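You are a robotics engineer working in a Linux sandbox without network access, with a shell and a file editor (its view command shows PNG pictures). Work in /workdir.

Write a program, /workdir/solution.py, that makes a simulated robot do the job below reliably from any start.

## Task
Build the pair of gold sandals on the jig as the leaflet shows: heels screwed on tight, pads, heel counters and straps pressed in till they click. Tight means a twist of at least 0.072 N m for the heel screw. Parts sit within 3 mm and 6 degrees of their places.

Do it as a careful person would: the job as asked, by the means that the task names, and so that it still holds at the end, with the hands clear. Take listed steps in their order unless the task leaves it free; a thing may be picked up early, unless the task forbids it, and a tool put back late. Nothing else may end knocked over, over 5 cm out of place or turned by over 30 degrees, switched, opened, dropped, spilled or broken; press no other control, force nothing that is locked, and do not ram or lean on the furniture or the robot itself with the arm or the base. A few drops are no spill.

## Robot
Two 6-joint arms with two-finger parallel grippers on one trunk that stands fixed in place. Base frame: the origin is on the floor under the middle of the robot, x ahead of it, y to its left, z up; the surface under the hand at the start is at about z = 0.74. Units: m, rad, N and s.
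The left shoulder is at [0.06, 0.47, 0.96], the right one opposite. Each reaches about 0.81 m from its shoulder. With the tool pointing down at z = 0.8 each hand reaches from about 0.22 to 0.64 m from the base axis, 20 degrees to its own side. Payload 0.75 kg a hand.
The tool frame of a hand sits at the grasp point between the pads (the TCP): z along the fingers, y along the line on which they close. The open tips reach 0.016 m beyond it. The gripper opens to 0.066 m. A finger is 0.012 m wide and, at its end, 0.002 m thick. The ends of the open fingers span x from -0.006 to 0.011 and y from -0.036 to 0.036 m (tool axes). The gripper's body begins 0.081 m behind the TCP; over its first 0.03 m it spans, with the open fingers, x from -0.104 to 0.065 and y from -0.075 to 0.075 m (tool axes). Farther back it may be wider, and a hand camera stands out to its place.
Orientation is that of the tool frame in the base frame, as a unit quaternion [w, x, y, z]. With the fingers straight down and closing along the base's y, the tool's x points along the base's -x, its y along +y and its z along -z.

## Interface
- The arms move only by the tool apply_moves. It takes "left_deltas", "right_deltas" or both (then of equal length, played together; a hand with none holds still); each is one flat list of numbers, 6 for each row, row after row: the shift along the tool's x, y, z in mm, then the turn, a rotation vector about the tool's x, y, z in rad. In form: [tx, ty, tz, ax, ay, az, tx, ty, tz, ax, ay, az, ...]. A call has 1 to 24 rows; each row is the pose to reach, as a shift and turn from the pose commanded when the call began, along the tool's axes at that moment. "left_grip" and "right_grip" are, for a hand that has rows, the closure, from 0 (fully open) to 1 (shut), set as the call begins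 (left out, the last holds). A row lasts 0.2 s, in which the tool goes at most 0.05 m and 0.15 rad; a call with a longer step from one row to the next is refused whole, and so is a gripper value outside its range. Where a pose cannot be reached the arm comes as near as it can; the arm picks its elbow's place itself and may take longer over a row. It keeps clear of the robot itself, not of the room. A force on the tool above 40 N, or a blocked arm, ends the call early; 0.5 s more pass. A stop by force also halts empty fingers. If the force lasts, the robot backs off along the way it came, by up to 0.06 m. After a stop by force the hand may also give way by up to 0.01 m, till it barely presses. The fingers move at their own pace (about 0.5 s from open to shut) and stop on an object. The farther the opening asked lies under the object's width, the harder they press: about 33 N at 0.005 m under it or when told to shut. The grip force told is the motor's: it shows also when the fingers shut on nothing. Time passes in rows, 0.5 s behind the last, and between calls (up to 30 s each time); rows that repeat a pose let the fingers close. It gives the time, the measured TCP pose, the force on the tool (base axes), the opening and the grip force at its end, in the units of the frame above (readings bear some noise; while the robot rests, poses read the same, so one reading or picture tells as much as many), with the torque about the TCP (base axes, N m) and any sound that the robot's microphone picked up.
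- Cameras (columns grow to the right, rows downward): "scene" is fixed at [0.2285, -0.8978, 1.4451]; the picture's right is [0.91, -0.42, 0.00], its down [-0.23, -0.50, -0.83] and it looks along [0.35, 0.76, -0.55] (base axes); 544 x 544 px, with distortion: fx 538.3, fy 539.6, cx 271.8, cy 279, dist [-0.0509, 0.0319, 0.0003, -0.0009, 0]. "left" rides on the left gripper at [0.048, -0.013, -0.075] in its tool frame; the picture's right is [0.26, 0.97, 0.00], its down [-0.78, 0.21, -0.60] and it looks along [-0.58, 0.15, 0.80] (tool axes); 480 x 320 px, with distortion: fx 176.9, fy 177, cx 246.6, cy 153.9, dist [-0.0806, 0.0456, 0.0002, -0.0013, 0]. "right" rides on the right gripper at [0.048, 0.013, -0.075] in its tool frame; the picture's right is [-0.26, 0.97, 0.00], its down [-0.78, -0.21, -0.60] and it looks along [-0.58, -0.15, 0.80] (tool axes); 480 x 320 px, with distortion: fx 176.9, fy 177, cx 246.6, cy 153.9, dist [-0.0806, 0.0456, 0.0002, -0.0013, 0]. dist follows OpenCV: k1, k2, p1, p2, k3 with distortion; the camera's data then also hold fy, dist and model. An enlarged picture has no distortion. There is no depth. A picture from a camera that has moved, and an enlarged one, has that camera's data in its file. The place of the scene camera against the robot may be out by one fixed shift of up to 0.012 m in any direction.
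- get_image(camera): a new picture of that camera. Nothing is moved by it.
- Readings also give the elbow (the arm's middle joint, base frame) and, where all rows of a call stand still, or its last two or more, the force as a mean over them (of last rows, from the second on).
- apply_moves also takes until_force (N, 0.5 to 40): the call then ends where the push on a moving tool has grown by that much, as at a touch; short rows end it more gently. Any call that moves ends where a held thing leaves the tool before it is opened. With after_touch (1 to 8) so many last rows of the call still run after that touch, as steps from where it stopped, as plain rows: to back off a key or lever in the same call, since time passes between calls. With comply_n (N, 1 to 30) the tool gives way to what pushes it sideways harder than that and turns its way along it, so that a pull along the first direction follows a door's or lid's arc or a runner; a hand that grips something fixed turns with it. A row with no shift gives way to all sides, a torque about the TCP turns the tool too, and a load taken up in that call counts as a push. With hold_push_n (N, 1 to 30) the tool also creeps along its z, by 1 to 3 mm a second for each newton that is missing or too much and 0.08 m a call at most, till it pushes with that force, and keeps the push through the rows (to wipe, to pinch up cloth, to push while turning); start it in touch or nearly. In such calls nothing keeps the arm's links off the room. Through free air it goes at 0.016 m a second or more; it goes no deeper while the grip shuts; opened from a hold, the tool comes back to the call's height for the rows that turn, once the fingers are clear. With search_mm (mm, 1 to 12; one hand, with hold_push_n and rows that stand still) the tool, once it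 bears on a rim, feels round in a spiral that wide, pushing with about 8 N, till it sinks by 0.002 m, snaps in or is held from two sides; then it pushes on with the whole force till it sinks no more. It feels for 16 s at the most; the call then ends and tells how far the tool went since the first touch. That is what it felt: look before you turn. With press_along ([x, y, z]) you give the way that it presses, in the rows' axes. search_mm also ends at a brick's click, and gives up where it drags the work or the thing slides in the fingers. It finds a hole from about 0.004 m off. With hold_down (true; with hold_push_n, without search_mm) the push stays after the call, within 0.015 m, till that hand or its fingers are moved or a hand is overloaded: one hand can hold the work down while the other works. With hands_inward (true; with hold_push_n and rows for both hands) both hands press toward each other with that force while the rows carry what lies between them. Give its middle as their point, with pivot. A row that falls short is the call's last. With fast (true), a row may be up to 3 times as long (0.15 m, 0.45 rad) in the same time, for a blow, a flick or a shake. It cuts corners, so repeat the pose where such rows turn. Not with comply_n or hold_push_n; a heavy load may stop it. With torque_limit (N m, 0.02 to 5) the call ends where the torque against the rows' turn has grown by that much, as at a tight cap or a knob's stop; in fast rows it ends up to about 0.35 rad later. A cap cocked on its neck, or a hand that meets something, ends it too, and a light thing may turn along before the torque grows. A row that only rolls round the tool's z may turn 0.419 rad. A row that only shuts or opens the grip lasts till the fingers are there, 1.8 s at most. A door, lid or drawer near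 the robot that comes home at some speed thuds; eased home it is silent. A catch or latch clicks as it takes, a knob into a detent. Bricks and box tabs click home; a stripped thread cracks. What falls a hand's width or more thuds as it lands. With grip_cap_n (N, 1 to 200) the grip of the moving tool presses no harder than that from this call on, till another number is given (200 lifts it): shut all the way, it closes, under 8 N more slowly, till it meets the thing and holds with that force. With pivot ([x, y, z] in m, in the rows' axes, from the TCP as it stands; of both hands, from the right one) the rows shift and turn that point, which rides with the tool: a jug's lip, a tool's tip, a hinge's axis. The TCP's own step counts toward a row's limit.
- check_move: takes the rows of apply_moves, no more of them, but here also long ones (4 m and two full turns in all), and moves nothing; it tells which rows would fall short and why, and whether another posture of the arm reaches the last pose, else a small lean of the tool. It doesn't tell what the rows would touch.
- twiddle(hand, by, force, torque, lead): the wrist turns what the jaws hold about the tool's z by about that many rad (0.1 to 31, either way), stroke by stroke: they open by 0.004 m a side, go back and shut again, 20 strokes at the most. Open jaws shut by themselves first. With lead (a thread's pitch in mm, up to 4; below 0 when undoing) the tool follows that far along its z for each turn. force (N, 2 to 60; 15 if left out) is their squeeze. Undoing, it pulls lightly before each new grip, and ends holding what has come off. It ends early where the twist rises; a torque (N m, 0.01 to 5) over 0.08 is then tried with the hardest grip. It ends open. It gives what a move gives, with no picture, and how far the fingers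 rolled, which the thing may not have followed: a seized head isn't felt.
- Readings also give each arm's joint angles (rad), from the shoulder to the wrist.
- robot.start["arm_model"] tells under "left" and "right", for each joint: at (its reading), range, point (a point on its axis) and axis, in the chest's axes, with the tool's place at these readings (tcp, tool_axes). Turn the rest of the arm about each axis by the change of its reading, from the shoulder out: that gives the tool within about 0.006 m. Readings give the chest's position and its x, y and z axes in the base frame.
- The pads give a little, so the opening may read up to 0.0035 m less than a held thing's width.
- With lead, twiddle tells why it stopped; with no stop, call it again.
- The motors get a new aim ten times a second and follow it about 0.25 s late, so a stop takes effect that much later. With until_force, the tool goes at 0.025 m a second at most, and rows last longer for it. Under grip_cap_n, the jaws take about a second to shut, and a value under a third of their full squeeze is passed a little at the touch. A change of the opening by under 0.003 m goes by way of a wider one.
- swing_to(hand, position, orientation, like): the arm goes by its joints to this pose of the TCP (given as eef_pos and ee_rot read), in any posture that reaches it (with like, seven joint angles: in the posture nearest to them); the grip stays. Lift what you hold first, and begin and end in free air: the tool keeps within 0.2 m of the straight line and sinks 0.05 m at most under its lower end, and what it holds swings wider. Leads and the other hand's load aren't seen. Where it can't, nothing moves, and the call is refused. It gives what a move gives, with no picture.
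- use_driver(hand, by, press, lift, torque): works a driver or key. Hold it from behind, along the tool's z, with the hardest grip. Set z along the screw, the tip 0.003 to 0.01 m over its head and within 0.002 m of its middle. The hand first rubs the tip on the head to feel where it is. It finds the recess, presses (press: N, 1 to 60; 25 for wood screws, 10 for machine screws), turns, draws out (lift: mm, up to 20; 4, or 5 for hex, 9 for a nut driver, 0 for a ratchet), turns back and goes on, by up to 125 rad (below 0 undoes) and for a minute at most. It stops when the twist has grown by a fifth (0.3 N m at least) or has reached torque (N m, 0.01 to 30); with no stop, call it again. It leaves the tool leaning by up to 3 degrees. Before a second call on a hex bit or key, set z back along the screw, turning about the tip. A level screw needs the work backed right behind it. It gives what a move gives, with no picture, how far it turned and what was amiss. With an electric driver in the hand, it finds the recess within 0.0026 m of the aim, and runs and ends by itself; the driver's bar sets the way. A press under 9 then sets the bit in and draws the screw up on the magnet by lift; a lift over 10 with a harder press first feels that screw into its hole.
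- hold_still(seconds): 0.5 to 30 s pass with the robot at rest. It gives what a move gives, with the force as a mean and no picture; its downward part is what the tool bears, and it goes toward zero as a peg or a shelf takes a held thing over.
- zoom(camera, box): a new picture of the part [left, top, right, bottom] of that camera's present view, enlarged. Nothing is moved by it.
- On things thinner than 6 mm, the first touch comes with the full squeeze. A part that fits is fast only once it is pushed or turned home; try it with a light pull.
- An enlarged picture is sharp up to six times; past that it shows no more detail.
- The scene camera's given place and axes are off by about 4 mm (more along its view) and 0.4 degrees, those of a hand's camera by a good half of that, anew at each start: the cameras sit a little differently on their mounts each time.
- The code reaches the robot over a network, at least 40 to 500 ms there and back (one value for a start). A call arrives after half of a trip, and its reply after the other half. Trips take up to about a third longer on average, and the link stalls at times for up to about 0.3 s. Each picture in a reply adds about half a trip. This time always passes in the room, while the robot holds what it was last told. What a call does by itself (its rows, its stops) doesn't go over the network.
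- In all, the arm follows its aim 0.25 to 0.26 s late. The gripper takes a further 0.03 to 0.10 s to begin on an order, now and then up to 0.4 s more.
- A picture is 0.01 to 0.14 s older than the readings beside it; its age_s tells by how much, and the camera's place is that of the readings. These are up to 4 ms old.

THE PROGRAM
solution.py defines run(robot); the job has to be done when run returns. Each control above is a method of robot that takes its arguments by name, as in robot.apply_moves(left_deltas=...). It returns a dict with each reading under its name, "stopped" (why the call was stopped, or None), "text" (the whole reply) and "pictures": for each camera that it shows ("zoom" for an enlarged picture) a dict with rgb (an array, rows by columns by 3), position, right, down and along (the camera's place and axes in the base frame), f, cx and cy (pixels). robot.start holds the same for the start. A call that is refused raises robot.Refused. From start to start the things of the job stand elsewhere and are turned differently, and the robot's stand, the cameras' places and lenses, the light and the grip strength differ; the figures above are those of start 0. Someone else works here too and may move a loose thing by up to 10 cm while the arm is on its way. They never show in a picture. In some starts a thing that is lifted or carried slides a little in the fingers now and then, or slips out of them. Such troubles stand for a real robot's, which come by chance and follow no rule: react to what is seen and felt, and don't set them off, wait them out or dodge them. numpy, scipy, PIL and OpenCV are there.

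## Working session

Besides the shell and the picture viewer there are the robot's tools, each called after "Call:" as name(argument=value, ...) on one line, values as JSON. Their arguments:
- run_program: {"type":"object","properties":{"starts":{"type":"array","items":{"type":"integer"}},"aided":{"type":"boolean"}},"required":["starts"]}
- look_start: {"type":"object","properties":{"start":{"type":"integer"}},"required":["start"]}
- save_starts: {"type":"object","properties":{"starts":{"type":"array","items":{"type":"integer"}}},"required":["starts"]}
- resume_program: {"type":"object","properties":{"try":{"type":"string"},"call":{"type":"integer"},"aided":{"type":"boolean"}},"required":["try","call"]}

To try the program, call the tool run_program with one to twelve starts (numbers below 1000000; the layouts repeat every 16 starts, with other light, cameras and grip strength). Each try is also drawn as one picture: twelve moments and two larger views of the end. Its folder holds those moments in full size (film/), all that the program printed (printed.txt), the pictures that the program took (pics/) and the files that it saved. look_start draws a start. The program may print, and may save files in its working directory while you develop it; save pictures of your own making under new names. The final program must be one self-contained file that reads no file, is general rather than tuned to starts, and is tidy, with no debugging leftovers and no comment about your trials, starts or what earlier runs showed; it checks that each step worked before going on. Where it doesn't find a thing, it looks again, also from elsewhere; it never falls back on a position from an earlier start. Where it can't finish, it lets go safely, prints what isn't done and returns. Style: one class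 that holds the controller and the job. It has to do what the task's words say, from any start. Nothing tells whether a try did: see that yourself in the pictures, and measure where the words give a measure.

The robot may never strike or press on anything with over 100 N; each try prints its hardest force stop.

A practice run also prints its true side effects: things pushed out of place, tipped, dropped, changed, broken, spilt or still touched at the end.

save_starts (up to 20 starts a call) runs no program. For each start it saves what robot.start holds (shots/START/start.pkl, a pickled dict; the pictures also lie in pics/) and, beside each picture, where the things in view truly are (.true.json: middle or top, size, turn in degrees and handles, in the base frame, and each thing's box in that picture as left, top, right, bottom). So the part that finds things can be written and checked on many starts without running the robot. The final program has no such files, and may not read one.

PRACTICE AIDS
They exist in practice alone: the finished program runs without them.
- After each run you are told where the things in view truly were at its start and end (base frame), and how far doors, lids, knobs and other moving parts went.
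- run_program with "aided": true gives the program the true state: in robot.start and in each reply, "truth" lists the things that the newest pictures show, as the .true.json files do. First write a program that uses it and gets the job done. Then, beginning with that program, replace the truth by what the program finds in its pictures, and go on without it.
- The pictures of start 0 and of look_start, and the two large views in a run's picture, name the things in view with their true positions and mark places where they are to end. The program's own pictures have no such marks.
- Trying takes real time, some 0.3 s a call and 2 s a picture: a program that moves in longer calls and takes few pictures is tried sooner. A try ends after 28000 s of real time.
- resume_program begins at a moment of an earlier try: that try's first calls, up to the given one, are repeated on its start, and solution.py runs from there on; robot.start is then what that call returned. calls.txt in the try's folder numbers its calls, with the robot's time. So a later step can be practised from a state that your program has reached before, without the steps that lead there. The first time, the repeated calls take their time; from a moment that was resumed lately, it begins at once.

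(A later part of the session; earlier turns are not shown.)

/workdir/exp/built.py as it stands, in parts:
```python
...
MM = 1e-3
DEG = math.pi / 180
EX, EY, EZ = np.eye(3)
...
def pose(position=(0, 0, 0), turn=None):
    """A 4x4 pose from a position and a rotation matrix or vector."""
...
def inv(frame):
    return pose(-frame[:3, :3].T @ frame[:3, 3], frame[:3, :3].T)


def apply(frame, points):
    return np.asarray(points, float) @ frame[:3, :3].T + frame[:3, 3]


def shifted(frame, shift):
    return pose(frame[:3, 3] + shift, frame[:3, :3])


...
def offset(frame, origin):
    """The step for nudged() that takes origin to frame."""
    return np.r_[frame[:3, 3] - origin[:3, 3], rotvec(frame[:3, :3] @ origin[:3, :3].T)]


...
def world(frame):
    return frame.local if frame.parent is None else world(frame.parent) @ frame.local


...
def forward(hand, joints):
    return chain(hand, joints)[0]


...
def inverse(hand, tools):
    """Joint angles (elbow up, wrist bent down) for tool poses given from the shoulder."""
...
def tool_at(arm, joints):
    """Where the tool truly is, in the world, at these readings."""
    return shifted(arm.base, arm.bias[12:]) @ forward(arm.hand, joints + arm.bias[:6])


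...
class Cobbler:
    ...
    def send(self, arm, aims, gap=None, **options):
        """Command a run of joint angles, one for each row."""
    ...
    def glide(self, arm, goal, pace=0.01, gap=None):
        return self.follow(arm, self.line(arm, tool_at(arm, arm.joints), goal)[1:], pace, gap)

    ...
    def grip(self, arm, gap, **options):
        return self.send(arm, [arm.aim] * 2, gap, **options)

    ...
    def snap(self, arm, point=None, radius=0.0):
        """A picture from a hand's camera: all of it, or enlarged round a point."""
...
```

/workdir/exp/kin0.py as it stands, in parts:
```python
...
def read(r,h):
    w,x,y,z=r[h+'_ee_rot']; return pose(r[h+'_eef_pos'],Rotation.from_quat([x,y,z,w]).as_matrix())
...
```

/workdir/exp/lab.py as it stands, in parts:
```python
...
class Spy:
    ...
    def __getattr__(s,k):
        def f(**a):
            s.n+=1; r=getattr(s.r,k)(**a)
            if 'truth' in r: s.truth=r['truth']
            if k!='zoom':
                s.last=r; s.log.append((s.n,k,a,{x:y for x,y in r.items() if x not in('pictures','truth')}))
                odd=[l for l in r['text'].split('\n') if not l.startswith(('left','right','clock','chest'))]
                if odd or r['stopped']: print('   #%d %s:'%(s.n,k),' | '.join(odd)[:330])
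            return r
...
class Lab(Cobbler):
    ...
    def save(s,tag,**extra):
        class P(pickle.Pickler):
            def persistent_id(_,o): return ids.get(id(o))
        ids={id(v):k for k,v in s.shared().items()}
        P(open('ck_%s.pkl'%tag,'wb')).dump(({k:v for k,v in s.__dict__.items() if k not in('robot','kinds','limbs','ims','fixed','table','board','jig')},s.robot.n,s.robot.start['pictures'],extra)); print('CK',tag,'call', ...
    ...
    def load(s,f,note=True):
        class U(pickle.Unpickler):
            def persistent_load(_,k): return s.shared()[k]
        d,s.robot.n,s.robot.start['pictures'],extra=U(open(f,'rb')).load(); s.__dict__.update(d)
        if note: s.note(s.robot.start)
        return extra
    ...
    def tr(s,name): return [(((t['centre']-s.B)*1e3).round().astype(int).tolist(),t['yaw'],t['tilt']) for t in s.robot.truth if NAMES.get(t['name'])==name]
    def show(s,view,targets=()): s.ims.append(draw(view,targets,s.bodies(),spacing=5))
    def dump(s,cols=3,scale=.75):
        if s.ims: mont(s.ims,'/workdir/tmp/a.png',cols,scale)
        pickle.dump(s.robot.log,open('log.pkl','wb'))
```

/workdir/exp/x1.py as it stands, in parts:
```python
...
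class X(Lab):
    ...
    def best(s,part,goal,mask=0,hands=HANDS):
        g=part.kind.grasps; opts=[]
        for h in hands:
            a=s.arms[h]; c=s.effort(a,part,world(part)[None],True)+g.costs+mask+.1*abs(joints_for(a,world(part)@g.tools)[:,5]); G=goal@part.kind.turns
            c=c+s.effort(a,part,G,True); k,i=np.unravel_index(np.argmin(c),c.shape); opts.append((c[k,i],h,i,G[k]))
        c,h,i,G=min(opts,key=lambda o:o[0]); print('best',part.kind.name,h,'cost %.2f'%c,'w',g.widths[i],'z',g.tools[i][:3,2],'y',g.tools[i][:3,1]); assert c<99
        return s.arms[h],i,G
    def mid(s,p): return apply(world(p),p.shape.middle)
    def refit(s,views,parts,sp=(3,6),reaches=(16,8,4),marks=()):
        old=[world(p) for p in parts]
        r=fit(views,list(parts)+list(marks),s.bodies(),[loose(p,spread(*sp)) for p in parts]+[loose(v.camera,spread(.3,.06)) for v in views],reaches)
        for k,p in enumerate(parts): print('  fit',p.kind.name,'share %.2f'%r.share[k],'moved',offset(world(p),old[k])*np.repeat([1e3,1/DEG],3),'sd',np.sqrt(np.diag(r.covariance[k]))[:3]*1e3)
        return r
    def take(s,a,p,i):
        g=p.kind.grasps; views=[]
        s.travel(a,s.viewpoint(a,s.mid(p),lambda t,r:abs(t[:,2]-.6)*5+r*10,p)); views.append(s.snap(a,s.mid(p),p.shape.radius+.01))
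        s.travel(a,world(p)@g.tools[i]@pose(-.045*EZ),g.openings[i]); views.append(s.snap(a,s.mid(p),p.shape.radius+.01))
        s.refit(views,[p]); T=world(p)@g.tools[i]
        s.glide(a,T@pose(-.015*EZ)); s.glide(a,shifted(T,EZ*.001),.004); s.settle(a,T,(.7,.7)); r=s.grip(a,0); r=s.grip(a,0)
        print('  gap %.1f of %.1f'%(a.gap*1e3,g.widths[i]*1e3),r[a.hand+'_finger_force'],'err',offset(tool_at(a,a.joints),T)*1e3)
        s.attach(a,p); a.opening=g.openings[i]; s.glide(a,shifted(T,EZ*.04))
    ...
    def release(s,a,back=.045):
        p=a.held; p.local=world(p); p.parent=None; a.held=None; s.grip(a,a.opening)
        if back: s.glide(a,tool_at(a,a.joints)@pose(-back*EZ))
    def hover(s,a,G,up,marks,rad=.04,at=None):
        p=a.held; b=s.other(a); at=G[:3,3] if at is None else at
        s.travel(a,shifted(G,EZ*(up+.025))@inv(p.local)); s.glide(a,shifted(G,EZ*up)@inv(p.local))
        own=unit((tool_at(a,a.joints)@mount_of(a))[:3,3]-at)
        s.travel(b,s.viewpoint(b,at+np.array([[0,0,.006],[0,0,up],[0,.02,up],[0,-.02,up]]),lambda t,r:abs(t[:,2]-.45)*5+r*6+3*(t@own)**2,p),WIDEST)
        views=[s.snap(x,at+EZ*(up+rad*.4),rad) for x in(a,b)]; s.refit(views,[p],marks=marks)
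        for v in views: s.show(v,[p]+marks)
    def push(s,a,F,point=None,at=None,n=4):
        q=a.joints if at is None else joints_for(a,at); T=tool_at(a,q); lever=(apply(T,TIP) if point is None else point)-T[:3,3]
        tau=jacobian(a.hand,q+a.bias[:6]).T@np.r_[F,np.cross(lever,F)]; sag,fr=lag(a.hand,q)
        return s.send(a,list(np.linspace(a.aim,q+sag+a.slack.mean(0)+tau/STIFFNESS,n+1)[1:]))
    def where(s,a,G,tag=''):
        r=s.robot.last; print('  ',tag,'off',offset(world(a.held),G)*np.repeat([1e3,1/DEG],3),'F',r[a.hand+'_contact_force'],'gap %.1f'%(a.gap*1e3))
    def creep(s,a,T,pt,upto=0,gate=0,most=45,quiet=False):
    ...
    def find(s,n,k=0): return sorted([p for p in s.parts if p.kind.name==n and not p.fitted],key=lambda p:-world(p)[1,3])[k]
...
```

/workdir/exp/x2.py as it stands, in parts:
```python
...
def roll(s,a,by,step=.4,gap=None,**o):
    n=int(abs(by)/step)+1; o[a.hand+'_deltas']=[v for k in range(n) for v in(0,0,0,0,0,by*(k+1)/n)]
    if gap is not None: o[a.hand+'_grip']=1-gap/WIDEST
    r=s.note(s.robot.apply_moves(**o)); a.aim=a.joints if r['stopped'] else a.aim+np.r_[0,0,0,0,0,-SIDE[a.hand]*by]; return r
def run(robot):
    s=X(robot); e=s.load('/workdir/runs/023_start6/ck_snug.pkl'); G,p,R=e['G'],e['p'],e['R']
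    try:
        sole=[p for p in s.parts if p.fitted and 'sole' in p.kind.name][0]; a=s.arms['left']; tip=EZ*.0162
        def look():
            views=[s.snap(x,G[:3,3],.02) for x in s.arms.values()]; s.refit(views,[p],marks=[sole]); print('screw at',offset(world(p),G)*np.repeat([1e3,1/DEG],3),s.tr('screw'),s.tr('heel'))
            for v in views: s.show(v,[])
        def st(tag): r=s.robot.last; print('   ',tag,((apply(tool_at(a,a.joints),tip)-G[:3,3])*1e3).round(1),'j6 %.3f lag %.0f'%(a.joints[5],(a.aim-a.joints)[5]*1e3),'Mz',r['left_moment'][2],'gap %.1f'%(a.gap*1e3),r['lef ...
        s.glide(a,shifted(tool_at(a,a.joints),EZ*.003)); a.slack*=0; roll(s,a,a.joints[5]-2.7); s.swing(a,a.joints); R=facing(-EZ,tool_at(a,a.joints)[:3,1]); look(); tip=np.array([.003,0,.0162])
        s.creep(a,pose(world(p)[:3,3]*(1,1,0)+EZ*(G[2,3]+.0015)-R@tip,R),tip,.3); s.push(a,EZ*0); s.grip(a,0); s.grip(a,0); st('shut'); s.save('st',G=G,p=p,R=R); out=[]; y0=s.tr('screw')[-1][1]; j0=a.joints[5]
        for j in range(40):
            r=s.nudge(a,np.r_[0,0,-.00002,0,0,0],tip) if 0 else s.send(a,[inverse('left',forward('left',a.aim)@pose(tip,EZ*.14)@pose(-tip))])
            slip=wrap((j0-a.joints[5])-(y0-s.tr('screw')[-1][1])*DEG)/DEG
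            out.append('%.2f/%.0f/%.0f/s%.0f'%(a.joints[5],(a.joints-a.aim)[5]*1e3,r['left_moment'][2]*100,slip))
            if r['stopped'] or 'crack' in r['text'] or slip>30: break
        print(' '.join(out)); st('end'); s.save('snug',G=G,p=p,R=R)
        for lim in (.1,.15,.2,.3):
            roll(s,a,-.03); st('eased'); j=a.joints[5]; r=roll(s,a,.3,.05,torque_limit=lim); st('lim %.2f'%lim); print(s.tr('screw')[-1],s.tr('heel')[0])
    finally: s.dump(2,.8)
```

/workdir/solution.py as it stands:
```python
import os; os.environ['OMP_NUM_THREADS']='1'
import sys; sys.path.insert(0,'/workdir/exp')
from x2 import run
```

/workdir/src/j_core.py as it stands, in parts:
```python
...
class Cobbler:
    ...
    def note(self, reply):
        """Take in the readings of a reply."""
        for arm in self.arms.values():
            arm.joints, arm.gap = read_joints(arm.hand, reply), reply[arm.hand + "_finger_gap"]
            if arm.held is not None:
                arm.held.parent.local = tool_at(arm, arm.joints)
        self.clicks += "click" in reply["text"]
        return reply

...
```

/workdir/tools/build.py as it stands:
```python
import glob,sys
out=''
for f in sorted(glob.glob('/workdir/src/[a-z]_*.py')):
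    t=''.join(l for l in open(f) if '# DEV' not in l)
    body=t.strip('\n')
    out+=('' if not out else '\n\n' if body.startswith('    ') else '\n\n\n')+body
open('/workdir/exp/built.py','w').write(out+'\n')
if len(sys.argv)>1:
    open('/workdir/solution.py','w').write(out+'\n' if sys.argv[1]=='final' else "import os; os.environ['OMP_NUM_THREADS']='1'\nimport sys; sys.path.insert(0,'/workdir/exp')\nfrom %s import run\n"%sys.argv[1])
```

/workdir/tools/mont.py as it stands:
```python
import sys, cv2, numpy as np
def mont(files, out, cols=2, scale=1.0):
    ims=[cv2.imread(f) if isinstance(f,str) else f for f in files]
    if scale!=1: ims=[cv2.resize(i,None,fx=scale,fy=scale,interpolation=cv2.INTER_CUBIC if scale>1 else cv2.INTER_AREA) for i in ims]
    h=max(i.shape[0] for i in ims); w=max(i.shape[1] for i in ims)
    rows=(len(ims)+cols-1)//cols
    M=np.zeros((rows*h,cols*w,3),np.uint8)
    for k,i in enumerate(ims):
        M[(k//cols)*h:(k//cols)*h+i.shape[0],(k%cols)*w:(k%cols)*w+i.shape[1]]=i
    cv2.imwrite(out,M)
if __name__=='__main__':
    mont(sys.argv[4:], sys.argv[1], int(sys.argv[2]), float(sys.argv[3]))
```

Call:
resume_program(try="023_start6", call=312, aided=true)

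```text
start 6: the program ran to its end; ended at 604 s after 58 calls; force stops 0; side effects: sd screw1 is still touched; picture: runs/027_start6/film.png
truly, at the start (base frame, m): block heel middle [0.339, 0.504, 0.765], turned -179.0 degrees; left sandal sole middle [0.405, 0.22, 0.775], turned -90.0 degrees; block heel middle [0.483, 0.546, 0.765], turned -64.0 degrees; right sandal sole middle [0.405, -0.14, 0.775], turned -90.0 degrees; heel screw middle [0.266, 0.382, 0.758], turned -14.0 degrees; heel pad middle [0.265, 0.325, 0.761], turned -90.0 degrees; heel counter middle [0.565, 0.545, 0.76], turned -173.0 degrees; wide strap middle [0.362, 0.415, 0.773], turned 53.0 degrees; bow strap middle [0.51, 0.379, 0.769], turned 127.0 degrees; heel screw middle [0.395, 0.349, 0.758], turned 162.0 degrees; heel pad middle [0.265, -0.245, 0.761], turned -90.0 degrees; heel counter middle [0.582, -0.271, 0.761], turned 153.0 degrees; wide strap middle [0.445, -0.257, 0.773], turned 158.0 degrees; bow strap middle [0.347, -0.296, 0.769], turned -178.0 degrees; sandal jig middle [0.405, 0.04, 0.756], turned -90.0 degrees; sandal kit board middle [0.39, 0.04, 0.767], turned -90.0 degrees
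truly, at the end (base frame, m): block heel middle [0.313, 0.094, 0.783], turned -96.0 degrees; left sandal sole middle [0.405, 0.093, 0.784], turned -90.0 degrees; block heel middle [0.483, 0.546, 0.765], turned -64.0 degrees; right sandal sole middle [0.405, -0.14, 0.775], turned -90.0 degrees; heel screw middle [0.266, 0.382, 0.758], turned -14.0 degrees; heel pad middle [0.265, 0.325, 0.761], turned -90.0 degrees; heel counter middle [0.565, 0.545, 0.76], turned -173.0 degrees; wide strap middle [0.362, 0.415, 0.773], turned 53.0 degrees; bow strap middle [0.51, 0.379, 0.769], turned 127.0 degrees; heel screw middle [0.314, 0.094, 0.806], turned 124.0 degrees; heel pad middle [0.265, -0.245, 0.761], turned -90.0 degrees; heel counter middle [0.582, -0.271, 0.761], turned 154.0 degrees; wide strap middle [0.445, -0.257, 0.773], turned 158.0 degrees; bow strap middle [0.347, -0.296, 0.769], turned -178.0 degrees; sandal kit board middle [0.39, 0.04, 0.767], turned -90.0 degrees; sandal jig middle [0.405, 0.04, 0.756], turned -90.0 degrees
  fit screw share 0.96 moved [ 1.55  1.01  0.16  7.82  5.72 -2.04] sd [0.1  0.14 0.18]
screw at [ 0.64  0.64  0.16  1.44  2.94 -7.82] [([-124, 342, 18], -14.0, 0), ([-76, 55, 65], -20.0, 0)] [([-78, 55, 42], -96.0, 0), ([93, 506, 25], -64.0, 0)]
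  creep (3.1 -8.3 14.4|1) (1.2 -6.2 12.3|1) (-0.0 -4.2 9.6|1) (-0.0 -3.8 7.9|1) (-0.5 -2.5 5.6|4) (-0.4 -1.9 4.1|2) (-0.2 -0.6 2.7|2) (-0.3 -0.3 1.8|3) (-0.6 0.5 1.0|2) (-0.4 0.9 0.4|2) (-0.6 1.4 -0.9|1) rot [-0.2  -0.09  0.26]
    shut [0.4 2.2 0.9] j6 2.681 lag -1 Mz 0.0 gap 7.4 33.2
CK st call 331
2.55/8/0/s-0 2.40/1/0/s0 2.26/7/3/s-0 2.12/3/1/s0 1.98/1/1/s0 1.84/4/-3/s0 1.71/11/7/s1 1.57/14/2/s1 1.42/6/1/s0 1.29/9/-1/s1 1.14/2/-4/s0 1.00/4/7/s1 0.87/10/6/s1 0.72/6/6/s1 0.59/7/6/s1 0.45/11/7/s1 0.31/8/1/s1 0.17/7/2/s1 0.03/13/7/s1 -0.11/8/9/s1 -0.24/13/5/s1 -0.39/8/7/s1 -0.52/12/6/s0 -0.66/17/12/s1 -0.80/14/8/s2 -0.94/14/13/s4 -1.08/12/10/s5 -1.22/16/14/s12 -1.36/12/10/s20 -1.50/13/12/s27 -1.64/11/14/s36
    end [-0.2  0.1  3.3] j6 -1.639 lag -11 Mz 0.14 gap 7.5 32.5
CK snug call 362
    eased [-0.2  0.   3.3] j6 -1.628 lag 7 Mz -0.09 gap 7.5 33.0
    lim 0.10 [0.4 0.6 2.4] j6 -1.907 lag -14 Mz 0.07 gap 7.3 32.5
([-76, 55, 66], 128.0, 1) ([-77, 55, 44], -96.0, 1)
    eased [0.4 0.6 2.4] j6 -1.900 lag 10 Mz -0.04 gap 7.3 32.9
    lim 0.15 [0.5 0.2 2.2] j6 -2.181 lag -9 Mz 0.13 gap 7.2 33.2
([-76, 54, 66], 124.0, 1) ([-77, 55, 43], -96.0, 1)
    eased [0.5 0.2 2.2] j6 -2.171 lag 11 Mz -0.01 gap 7.2 32.6
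    lim 0.20 [-0.4 -0.1  2. ] j6 -2.453 lag -7 Mz 0.05 gap 7.3 33.4
([-76, 54, 66], 123.0, 1) ([-77, 54, 43], -96.0, 1)
    eased [-0.5 -0.1  2. ] j6 -2.440 lag 10 Mz -0.06 gap 7.3 32.9
    lim 0.30 [-0.  -0.3  2.2] j6 -2.722 lag -8 Mz 0.09 gap 7.3 32.7
([-76, 54, 66], 124.0, 1) ([-77, 54, 43], -96.0, 1)
```

```bash
cd /workdir; python - <<'E'
s=open('exp/x2.py').read()
s=s.replace('023_start6/ck_snug','027_start6/ck_st')
a=s.index("        s.glide(a,shifted(tool_at"); b=s.index("    finally")
s=s[:a]+"""        tip=np.array([.003,0,.0162]); s.push(a,-EZ*2)
        def turn(by,n):
            F=forward('left',a.aim); r=s.send(a,[inverse('left',F@pose(tip,EZ*by*(k+1)/n)@pose(-tip)) for k in range(n)]); st('turn %.2f'%by); print('       ',s.tr('screw')[-1],s.tr('heel')[0],s.tr('left sole'))
        turn(-.2,1); turn(1.2,8); turn(-.2,1); turn(1.2,8); turn(-.15,1); turn(1.2,8); turn(-.15,1); turn(1.4,10)
        for k in range(2): roll(s,a,.4,.41); st('fast'); print('       ',s.tr('screw')[-1],s.tr('heel')[0],s.tr('left sole'))
        s.save('snug',G=G,p=p,R=R)
        for k in range(3): turn(-.05,1)
"""+s[b:]
open('exp/x2.py','w').write(s)
E
python tools/build.py x2
```

```text
(no output)
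```

Call:
resume_program(try="027_start6", call=331, aided=true)

```text
start 6: the program ran to its end; ended at 590 s after 14 calls; force stops 0; side effects: sd screw1 is still touched; picture: runs/028_start6/film.png
truly, at the start (base frame, m): block heel middle [0.339, 0.504, 0.765], turned -179.0 degrees; left sandal sole middle [0.405, 0.22, 0.775], turned -90.0 degrees; block heel middle [0.483, 0.546, 0.765], turned -64.0 degrees; right sandal sole middle [0.405, -0.14, 0.775], turned -90.0 degrees; heel screw middle [0.266, 0.382, 0.758], turned -14.0 degrees; heel pad middle [0.265, 0.325, 0.761], turned -90.0 degrees; heel counter middle [0.565, 0.545, 0.76], turned -173.0 degrees; wide strap middle [0.362, 0.415, 0.773], turned 53.0 degrees; bow strap middle [0.51, 0.379, 0.769], turned 127.0 degrees; heel screw middle [0.395, 0.349, 0.758], turned 162.0 degrees; heel pad middle [0.265, -0.245, 0.761], turned -90.0 degrees; heel counter middle [0.582, -0.271, 0.761], turned 153.0 degrees; wide strap middle [0.445, -0.257, 0.773], turned 158.0 degrees; bow strap middle [0.347, -0.296, 0.769], turned -178.0 degrees; sandal jig middle [0.405, 0.04, 0.756], turned -90.0 degrees; sandal kit board middle [0.39, 0.04, 0.767], turned -90.0 degrees
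truly, at the end (base frame, m): block heel middle [0.312, 0.095, 0.782], turned -91.0 degrees; left sandal sole middle [0.405, 0.095, 0.784], turned -89.0 degrees; block heel middle [0.483, 0.546, 0.765], turned -64.0 degrees; right sandal sole middle [0.405, -0.14, 0.775], turned -90.0 degrees; heel screw middle [0.266, 0.382, 0.758], turned -14.0 degrees; heel pad middle [0.265, 0.325, 0.761], turned -90.0 degrees; heel counter middle [0.565, 0.545, 0.76], turned -173.0 degrees; wide strap middle [0.362, 0.415, 0.773], turned 53.0 degrees; bow strap middle [0.51, 0.379, 0.769], turned 127.0 degrees; heel screw middle [0.314, 0.094, 0.804], turned 129.0 degrees; heel pad middle [0.265, -0.245, 0.761], turned -90.0 degrees; heel counter middle [0.582, -0.271, 0.761], turned 154.0 degrees; wide strap middle [0.445, -0.257, 0.773], turned 158.0 degrees; bow strap middle [0.347, -0.296, 0.769], turned -178.0 degrees; sandal kit board middle [0.39, 0.04, 0.767], turned -90.0 degrees; sandal jig middle [0.405, 0.04, 0.756], turned -90.0 degrees
    turn -0.20 [0.2 1.9 0.8] j6 2.869 lag 13 Mz -0.07 gap 7.7 32.7
        ([-76, 55, 65], -9.0, 0) ([-77, 55, 42], -95.0, 0) [([15, 54, 44], -90.0, 0)]
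    turn 1.20 [0.2 3.5 1.3] j6 1.686 lag -9 Mz 0.09 gap 7.7 33.4
        ([-77, 56, 65], -76.0, 1) ([-78, 56, 42], -96.0, 1) [([14, 55, 44], -90.0, 1)]
    turn -0.20 [0.3 2.9 1.2] j6 1.866 lag 12 Mz -0.03 gap 7.7 33.0
        ([-77, 56, 65], -66.0, 1) ([-78, 56, 42], -92.0, 1) [([15, 54, 44], -90.0, 1)]
    turn 1.20 [0.4 3.8 1.7] j6 0.689 lag -9 Mz 0.01 gap 7.7 33.1
        ([-77, 58, 65], -133.0, 2) ([-78, 57, 43], -92.0, 3) [([15, 55, 45], -90.0, 3)]
    turn -0.15 [0.4 3.2 1.5] j6 0.822 lag 7 Mz -0.04 gap 7.7 32.1
        ([-77, 57, 65], -126.0, 2) ([-78, 56, 43], -92.0, 2) [([15, 56, 45], -90.0, 2)]
    turn 1.20 [-0.   2.8  1.5] j6 -0.356 lag -8 Mz 0.06 gap 7.7 33.2
        ([-76, 58, 65], 168.0, 2) ([-78, 57, 43], -92.0, 2) [([15, 56, 45], -90.0, 2)]
    turn -0.15 [0.1 2.8 1.5] j6 -0.223 lag 9 Mz -0.04 gap 7.7 32.9
        ([-76, 58, 65], 175.0, 2) ([-78, 57, 43], -91.0, 2) [([15, 57, 45], -89.0, 2)]
    turn 1.40 [0.2 1.4 0.8] j6 -1.596 lag -13 Mz 0.1 gap 7.8 33.0
        ([-76, 56, 64], 132.0, 0) ([-78, 56, 42], -92.0, 0) [([15, 54, 44], -90.0, 0)]
    fast [0.4 0.7 0.7] j6 -1.983 lag -26 Mz 0.14 gap 7.7 33.1
        ([-76, 55, 64], 132.0, 1) ([-78, 55, 42], -92.0, 1) [([15, 54, 44], -90.0, 1)]
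    fast [0.7 0.1 0.8] j6 -2.392 lag -17 Mz 0.13 gap 7.8 33.2
        ([-76, 54, 65], 126.0, 1) ([-78, 55, 42], -92.0, 1) [([15, 54, 44], -90.0, 1)]
CK snug call 342
    turn -0.05 [0.9 0.1 0.7] j6 -2.370 lag 11 Mz -0.1 gap 7.8 32.8
        ([-76, 54, 65], 126.0, 1) ([-78, 55, 42], -92.0, 1) [([15, 54, 44], -90.0, 1)]
    turn -0.05 [0.9 0.2 0.7] j6 -2.326 lag 17 Mz -0.12 gap 7.8 32.7
        ([-76, 54, 64], 127.0, 0) ([-78, 55, 42], -91.0, 0) [([15, 55, 44], -89.0, 0)]
    turn -0.05 [0.6 0.3 0.7] j6 -2.274 lag 15 Mz -0.16 gap 7.8 32.9
        ([-76, 54, 64], 129.0, 0) ([-78, 55, 42], -91.0, 0) [([15, 55, 44], -89.0, 0)]
```

```bash
cd /workdir
python - <<'E'
import pickle,glob
def walk(o,d=0):
    if isinstance(o,dict):
        if 'left_finger_force' in o: yield o
        else:
            for v in o.values(): yield from walk(v,d+1)
    elif isinstance(o,(list,tuple)) and d<4:
        for v in o: yield from walk(v,d+1)
for f in sorted(glob.glob('runs/00*/*.pkl')+glob.glob('runs/01[345]*/log.pkl')):
    try: L=list(walk(pickle.load(open(f,'rb'))))
    except Exception as e: continue
    if L: print(f,[max((r[h+'_finger_force'],r[h+'_finger_gap']) for r in L) for h in('left','right')])
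E
ls runs/002_start0/pics runs/003_start0/pics | head -40
```

```text
runs/004_start1/log.pkl [(0.2, 0.0657), (0.2, 0.0659)]
runs/004_start2/log.pkl [(0.2, 0.0658), (0.2, 0.066)]
runs/004_start3/log.pkl [(0.2, 0.0658), (0.2, 0.0658)]
runs/004_start4/log.pkl [(0.2, 0.066), (0.2, 0.066)]
runs/005_start10/log.pkl [(0.2, 0.0661), (0.2, 0.0657)]
runs/005_start5/log.pkl [(0.2, 0.0662), (0.2, 0.0658)]
runs/005_start7/log.pkl [(0.2, 0.066), (0.1, 0.0663)]
runs/008_start6/log.pkl [(0.2, 0.066), (0.2, 0.0662)]
runs/009_start6/log.pkl [(0.2, 0.066), (0.2, 0.0662)]
runs/013_start5/log.pkl [(0.2, 0.0662), (0.2, 0.0658)]
runs/014_start7/log.pkl [(0.2, 0.066), (0.2, 0.0663)]
runs/002_start0/pics:
000_left.json
000_left.png
000_right.json
000_right.png
000_scene.json
000_scene.png
001_zoom.json
001_zoom.png
002_zoom.json
002_zoom.png
003_zoom.json
003_zoom.png
004_zoom.json
004_zoom.png
005_zoom.json
005_zoom.png
006_zoom.json
006_zoom.png
007_zoom.json
007_zoom.png
008_zoom.json
008_zoom.png
009_zoom.json
009_zoom.png
010_zoom.json
010_zoom.png
011_zoom.json
011_zoom.png
012_zoom.json
012_zoom.png
013_zoom.json
013_zoom.png
014_zoom.json
014_zoom.png

runs/003_start0/pics:
000_left.json
000_left.png
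000_right.json
```

```bash
cd /workdir; python - <<'E'
import sys,glob,cv2; sys.path.insert(0,'tools')
from mont import mont
fs=sorted(glob.glob('runs/002_start0/pics/*zoom.png'))+sorted(glob.glob('runs/003_start0/pics/*zoom.png'))
print(len(fs)); ims=[]
for i,f in enumerate(fs):
    im=cv2.resize(cv2.imread(f),(160,130),interpolation=cv2.INTER_AREA); cv2.putText(im,f[5:8]+'/'+f[-12:-9],(2,12),0,.45,(0,0,255),1); ims.append(im)
mont(ims,'tmp/a.png',7,1)
E
```

```text
22
```

View /workdir/tmp/a.png

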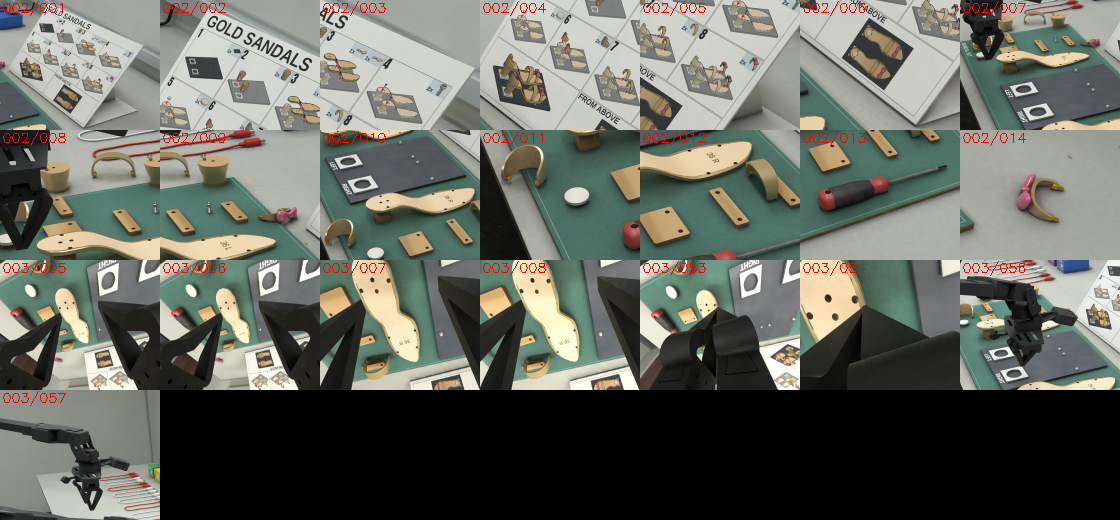

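```bash
cd /workdir; python - <<'E'
import sys,glob,cv2; sys.path.insert(0,'tools')
from mont import mont
mont([cv2.imread('runs/002_start0/pics/%03d_zoom.png'%k) for k in (3,4)],'tmp/a.png',2,1)
E
```

```text
(no output)
```

View /workdir/tmp/a.png

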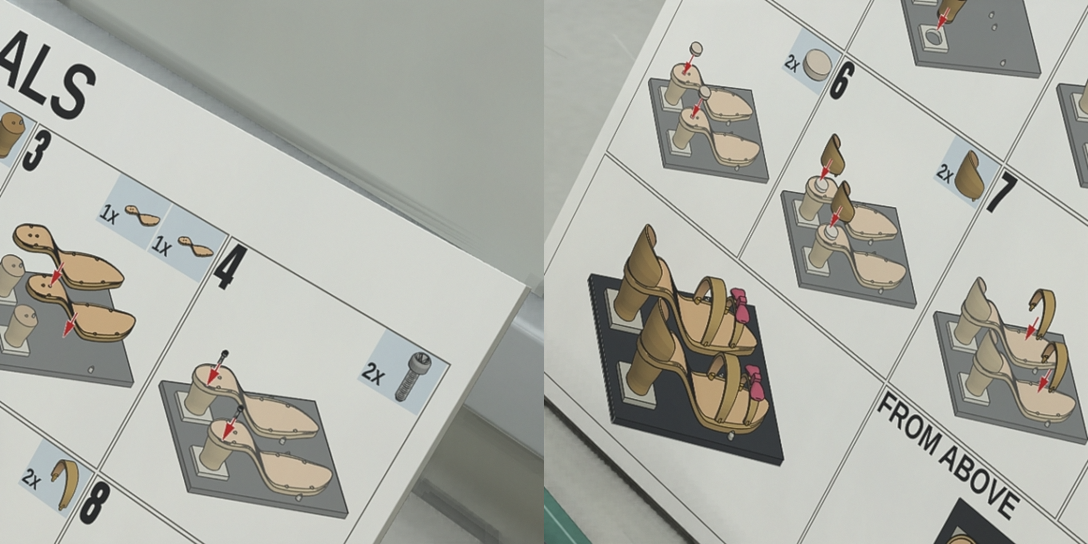

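```bash
cd /workdir; cat > exp/x4.py <<'E'
from x1 import *
def put(s,p,G,gate,pt,marks,rad,mask=0):
    a,i,G=s.best(p,G,mask); s.take(a,p,i); s.hover(a,G,gate*MM+.012,marks,rad); s.save(p.kind.name+'_h',G=G)
    s.creep(a,G@inv(p.local),apply(p.local,pt),-.5,gate); s.save(p.kind.name+'_in',G=G); c=s.clicks; T=tool_at(a,a.joints)
    for F in (4,8,12,16,20,25):
        r=s.push(a,-EZ*F,G[:3,3]); s.where(a,G,F)
        if s.clicks>c or r['stopped']: break
    s.push(a,EZ*0); s.where(a,G); s.release(a); views=[s.snap(x,s.mid(p),rad) for x in s.arms.values()]; s.refit(views,[p],marks=marks); print('END',offset(world(p),G)*np.repeat([1e3,1/DEG],3),s.tr(p.kind.name)); p.fitted=True
    for v in views: s.show(v,[p])
    s.save(p.kind.name+'_end',G=G)
def run(robot):
    s=X(robot); e=s.load('/workdir/runs/028_start6/ck_snug.pkl'); G,p=e['G'],e['p']
    try:
        sole=[p for p in s.parts if p.fitted and 'sole' in p.kind.name][0]; a=s.arms['left']; s.grip(a,.02); s.glide(a,shifted(tool_at(a,a.joints),EZ*.04)); s.arms['right'].slack*=0
        s.refit([s.snap(x,G[:3,3],.08) for x in s.arms.values()],[sole],marks=[s.jig]); p.local=world(sole)@pose(EZ*.053)
        put(s,s.find('pad'),world(sole)@pose(EZ*.053),4,(0,0,0),[sole],.03)
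        put(s,s.find('wide'),world(sole)@pose((.124,0,.0112)),6.4,(0,0,-.006),[sole],.045)
        put(s,s.find('bow'),world(sole)@pose((.168,0,.008)),6.4,(0,0,-.006),[sole],.045)
    finally: s.dump(4,.7)
E
python tools/build.py x4
```

```text
(no output)
```

Call:
resume_program(try="028_start6", call=342, aided=true)

```text
start 6: the program ran to its end; ended at 786 s after 141 calls; force stops 3, the hardest at 41 N; side effects: none; picture: runs/029_start6/film.png
truly, at the start (base frame, m): block heel middle [0.339, 0.504, 0.765], turned -179.0 degrees; left sandal sole middle [0.405, 0.22, 0.775], turned -90.0 degrees; block heel middle [0.483, 0.546, 0.765], turned -64.0 degrees; right sandal sole middle [0.405, -0.14, 0.775], turned -90.0 degrees; heel screw middle [0.266, 0.382, 0.758], turned -14.0 degrees; heel pad middle [0.265, 0.325, 0.761], turned -90.0 degrees; heel counter middle [0.565, 0.545, 0.76], turned -173.0 degrees; wide strap middle [0.362, 0.415, 0.773], turned 53.0 degrees; bow strap middle [0.51, 0.379, 0.769], turned 127.0 degrees; heel screw middle [0.395, 0.349, 0.758], turned 162.0 degrees; heel pad middle [0.265, -0.245, 0.761], turned -90.0 degrees; heel counter middle [0.582, -0.271, 0.761], turned 153.0 degrees; wide strap middle [0.445, -0.257, 0.773], turned 158.0 degrees; bow strap middle [0.347, -0.296, 0.769], turned -178.0 degrees; sandal jig middle [0.405, 0.04, 0.756], turned -90.0 degrees; sandal kit board middle [0.39, 0.04, 0.767], turned -90.0 degrees
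truly, at the end (base frame, m): block heel middle [0.313, 0.095, 0.782], turned -91.0 degrees; left sandal sole middle [0.406, 0.095, 0.783], turned -89.0 degrees; block heel middle [0.483, 0.546, 0.765], turned -64.0 degrees; right sandal sole middle [0.405, -0.14, 0.775], turned -90.0 degrees; heel screw middle [0.266, 0.382, 0.758], turned -14.0 degrees; heel pad middle [0.314, 0.095, 0.815], turned -149.0 degrees; heel counter middle [0.565, 0.545, 0.76], turned -173.0 degrees; wide strap middle [0.439, 0.096, 0.783], turned -90.0 degrees; bow strap middle [0.483, 0.096, 0.779], turned -90.0 degrees; heel screw middle [0.314, 0.095, 0.804], turned 127.0 degrees; heel pad middle [0.265, -0.245, 0.761], turned -90.0 degrees; heel counter middle [0.582, -0.271, 0.761], turned 154.0 degrees; wide strap middle [0.445, -0.257, 0.773], turned 158.0 degrees; bow strap middle [0.347, -0.296, 0.769], turned -178.0 degrees; sandal jig middle [0.405, 0.04, 0.756], turned -90.0 degrees; sandal kit board middle [0.39, 0.04, 0.767], turned -90.0 degrees
at 41 N
   #457 apply_moves: stops so far: 2, the hardest at 41 N
   #458 apply_moves: stops so far: 2, the hardest at 41 N
  fit bow share 0.90 moved [-0.13 -1.69 -0.17 -0.09 -0.7  -0.07] sd [0.1  0.07 0.08]
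CK bow_h call 460
   #461 apply_moves: stops so far: 2, the hardest at 41 N
   #462 apply_moves: stops so far: 2, the hardest at 41 N
   #463 apply_moves: stops so far: 2, the hardest at 41 N
   #464 apply_moves: stops so far: 2, the hardest at 41 N
   #465 apply_moves: stops so far: 2, the hardest at 41 N
   #466 apply_moves: stops so far: 2, the hardest at 41 N
   #467 apply_moves: stops so far: 2, the hardest at 41 N
   #468 apply_moves: stops so far: 2, the hardest at 41 N
   #469 apply_moves: stops so far: 2, the hardest at 41 N
   #470 apply_moves: stops so far: 2, the hardest at 41 N
   #471 apply_moves: stops so far: 2, the hardest at 41 N
   #472 apply_moves: stops so far: 2, the hardest at 41 N
   #473 apply_moves: stops so far: 2, the hardest at 41 N
   #474 apply_moves: stops so far: 2, the hardest at 41 N
  creep (4.0 0.5 20.5|0) (3.6 -0.3 20.4|2) (1.6 -0.5 18.6|1) (0.5 -1.0 17.4|2) (-1.4 1.2 11.9|0) (-0.9 1.2 10.7|1) (0.7 -0.3 9.7|1) (0.8 -0.4 9.6|2) (1.5 -1.0 9.1|3) (0.9 -0.1 7.9|2) (0.8 0.3 7.5|1) (-0.3 -0.3 7.3|1) (-0.3 -0.3 7.1|1) (-0.4 -0.2 6.9|1) rot [-0.07  0.03  0.13]
CK bow_in call 474
   #475 apply_moves: stops so far: 2, the hardest at 41 N
   4 off [ 0.26  1.16  5.47  0.38 -0.15 -0.32] F [-2.5, 0.5, 2.9] gap 55.1
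   #476 apply_moves: heard: snap | stops so far: 2, the hardest at 41 N
   8 off [-0.16  0.56 -0.71  0.51 -0.13  0.07] F [-4.4, 2.9, 13.8] gap 55.1
   #477 apply_moves: stops so far: 2, the hardest at 41 N
   12 off [ 0.11  0.37 -1.45  0.68 -0.26  0.11] F [-9.5, 7.7, 29.5] gap 55.1
   #478 apply_moves: stops so far: 3, the hardest at 41 N | stopped in row 4 (left hand): the force on the tool passed its limit at 40 N (the readings are from after the stop); the commanded pose is now the measured one
   16 off [-0.52  0.43 -3.49  1.02 -0.31  0.19] F [-4.4, 5.1, 2.9] gap 55.6
   #479 apply_moves: stops so far: 3, the hardest at 41 N
    off [ 0.08  0.46 -2.52  1.3  -0.59  0.06] F [-6.5, 5.1, -3.1] gap 55.6
   #480 apply_moves: stops so far: 3, the hardest at 41 N
   #481 apply_moves: stops so far: 3, the hardest at 41 N
  fit bow share 0.91 moved [-0.67 -0.27  2.48 -1.78  0.54  0.01] sd [0.11 0.08 0.08]
END [-0.58  0.19 -0.04 -0.48 -0.05  0.08] [([93, 56, 39], -90.0, 0), ([-43, -336, 29], -178.0, 0)]
CK bow_end call 483
```

View /workdir/tmp/a.png

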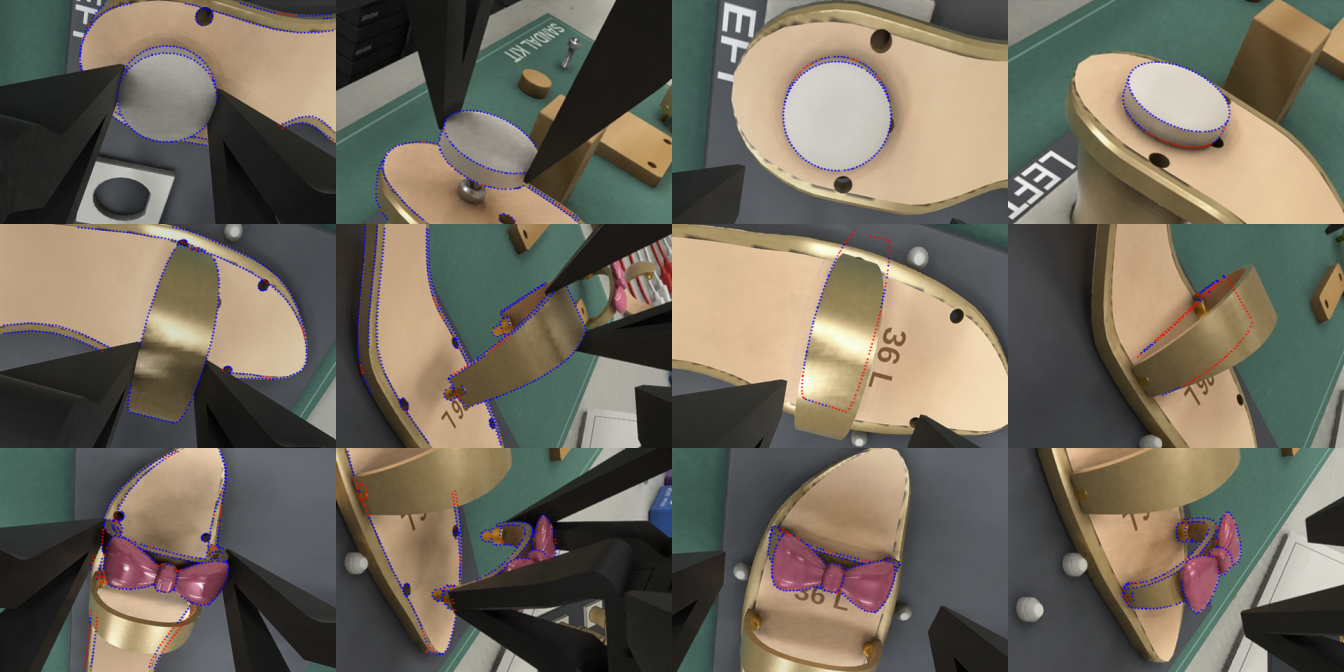

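```bash
cd /workdir; sed -i "s/l.startswith(('left','right','clock','chest'))/l.startswith(('left','right','clock','chest','stops so far'))/" exp/lab.py; sed -i 's/self.clicks += "click" in reply\["text"\]/self.clicks += "snap" in reply["text"]/' src/j_core.py; grep -v 'apply_moves: stops so far: ., the hardest at 4. N$' runs/029_start6/printed.txt | cut -c1-520 | head -42
```

```text
  fit left sole share 0.96 moved [ 0.42 -0.14 -0.16 -0.07  0.22  0.13] sd [0.12 0.16 0.13]
best pad left cost 1.13 w 0.029 z [ 0. -0. -1.] y [ 0.5   0.87 -0.  ]
  fit pad share 0.99 moved [-0.25  0.8   0.46 -0.09 -0.03  0.73] sd [0.26 0.26 0.28]
  gap 27.7 of 29.0 32.8 err [-0.25  0.03  0.41 -2.74  0.04 -0.31]
  fit pad share 0.98 moved [ 0.15 -0.47 -0.38  0.39 -0.08  0.63] sd [0.06 0.06 0.06]
CK pad_h call 363
   #375 apply_moves: heard: snap
  creep (0.7 -0.2 14.6|1) (0.4 0.1 11.9|2) (0.0 -0.7 11.8|2) (-0.1 -1.0 9.9|4) (-0.7 -0.2 7.5|3) (-0.1 -0.0 6.4|2) (-0.7 1.5 3.6|2) (0.2 1.3 3.8|2) (0.2 1.2 3.7|3) (-0.3 1.0 1.7|3) (-0.3 0.7 1.5|4) (-0.5 0.5 1.1|5) (-0.4 0.4 0.8|5) (0.0 -0.5 0.8|7) (0.0 -0.8 0.7|13) (0.1 -1.0 0.7|14) rot [ 0.13  0.08 -0.34]
CK pad_in call 379
   4 off [ 0.04 -1.11  0.71 -0.14 -0.08  0.33] F [-1.6, 2.7, 12.2] gap 27.7
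   8 off [ 0.05 -0.91  0.51 -0.05 -0.11  0.3 ] F [0.5, 0.8, 26.0] gap 27.7
   12 off [-0.05 -0.69 -0.79 -0.01 -0.04  0.33] F [-1.9, 2.8, 29.3] gap 27.8
   #383 apply_moves: heard: pop | stops so far: 1, the hardest at 41 N | stopped in row 4 (left hand): the force on the tool passed its limit at 41 N (the readings are from after the stop); the commanded pose is now the measured one
   16 off [ 0.31 -0.43 -2.09  0.19 -0.13  0.11] F [-1.3, 2.5, 2.8] gap 27.7
   #384 apply_moves: heard: snap | stops so far: 1, the hardest at 41 N
    off [ 0.29 -0.51 -1.76  0.17 -0.17  0.15] F [1.0, -2.0, -3.8] gap 27.7
   #385 apply_moves: heard: pop | stops so far: 1, the hardest at 41 N
  fit pad share 0.86 moved [-0.02  0.7   2.37 -0.54  0.08  0.33] sd [0.05 0.05 0.06]
END [ 0.27  0.2   0.61 -0.37 -0.09  0.49] [([-76, 54, 74], -151.0, 0), ([-125, -285, 21], -90.0, 0)]
CK pad_end call 388
best wide left cost 0.11 w 0.02212 z [ 0. -0. -1.] y [1. 0. 0.]
  fit wide share 0.96 moved [-0.    0.11  0.2   0.11 -0.3   0.16] sd [0.26 0.26 0.27]
  gap 21.2 of 22.1 33.1 err [ 0.63 -1.98  0.5  -9.38 -3.55  2.46]
  fit wide share 0.95 moved [-0.17  0.34 -0.52  0.45 -2.34 -0.  ] sd [0.08 0.09 0.08]
CK wide_h call 410
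  creep (5.1 0.2 24.5|1) (4.6 0.0 23.1|2) (2.7 -1.2 22.6|1) (0.6 -0.3 20.8|0) (-0.2 -0.0 18.2|1) (-1.3 0.9 13.8|-0) (-0.3 0.9 12.3|1) (-0.9 0.7 10.7|1) (-0.5 0.4 9.3|1) (1.3 0.2 8.2|0) (0.7 -0.5 8.1|1) (0.8 -0.5 8.1|1) (1.7 -1.0 8.1|2) (-0.1 0.5 5.1|1) (-0.2 0.3 5.0|1) (-0.0 0.6 4.8|0) (-0.2 0.5 4.6|2) (-0.3 0.5 4.4|1) (-0.5 0.4 4.3|2) (-0.2 -0.0 4.1|2) (-0.3 0.2 2.7|1) (-0.1 -0.1 2.5|2) rot [ 0.04 -0.07  0.09]
CK wide_in call 432
   4 off [ 0.35 -0.01  1.1   0.21 -0.21 -0.07] F [-2.4, 0.5, 2.4] gap 21.2
   #434 apply_moves: heard: snap | stops so far: 1, the hardest at 41 N
   8 off [ 0.36  1.61 -3.59  0.67 -0.19  0.22] F [-1.7, 1.0, 15.1] gap 21.2
   12 off [ 0.75  1.81 -4.09  1.08 -0.58  0.11] F [-0.2, -1.5, 29.7] gap 21.2
   16 off [ -0.39   4.64 -15.54   2.15  -0.41  -0.09] F [-5.7, 2.1, 32.1] gap 18.8
   #437 apply_moves: stops so far: 2, the hardest at 41 N | stopped in row 4 (left hand): the force on the tool passed its limit at 40 N (the readings are from after the stop); the commanded pose is now the measured one
   20 off [ -1.37   5.65 -20.36   2.6   -0.27   0.01] F [-0.8, 1.2, 3.4] gap 17.5
    off [ -0.82   6.03 -20.03   2.66  -0.38   0.05] F [1.6, -3.1, -1.8] gap 17.5
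  fit wide share 0.37 moved [ 3.86  2.84  1.37  7.2  -4.71 -0.33] sd [0.24 0.4  0.37]
END [  3.04   8.87 -18.66   9.85  -5.1   -0.2 ] [([48, 56, 43], -90.0, 0), ([55, -297, 33], 158.0, 0)]
CK wide_end call 442
best bow left cost 0.17 w 0.0564 z [ 0.  0. -1.] y [ 0. -1. -0.]
  fit bow share 0.94 moved [ 0.34 -0.49  0.57 -0.03 -0.12 -0.18] sd [0.25 0.27 0.27]
  gap 55.1 of 56.4 32.8 err [-0.05 -0.13  0.49 -2.13 -2.4   1.6 ]
  fit bow share 0.90 moved [-0.13 -1.69 -0.17 -0.09 -0.7  -0.07] sd [0.1  0.07 0.08]
```

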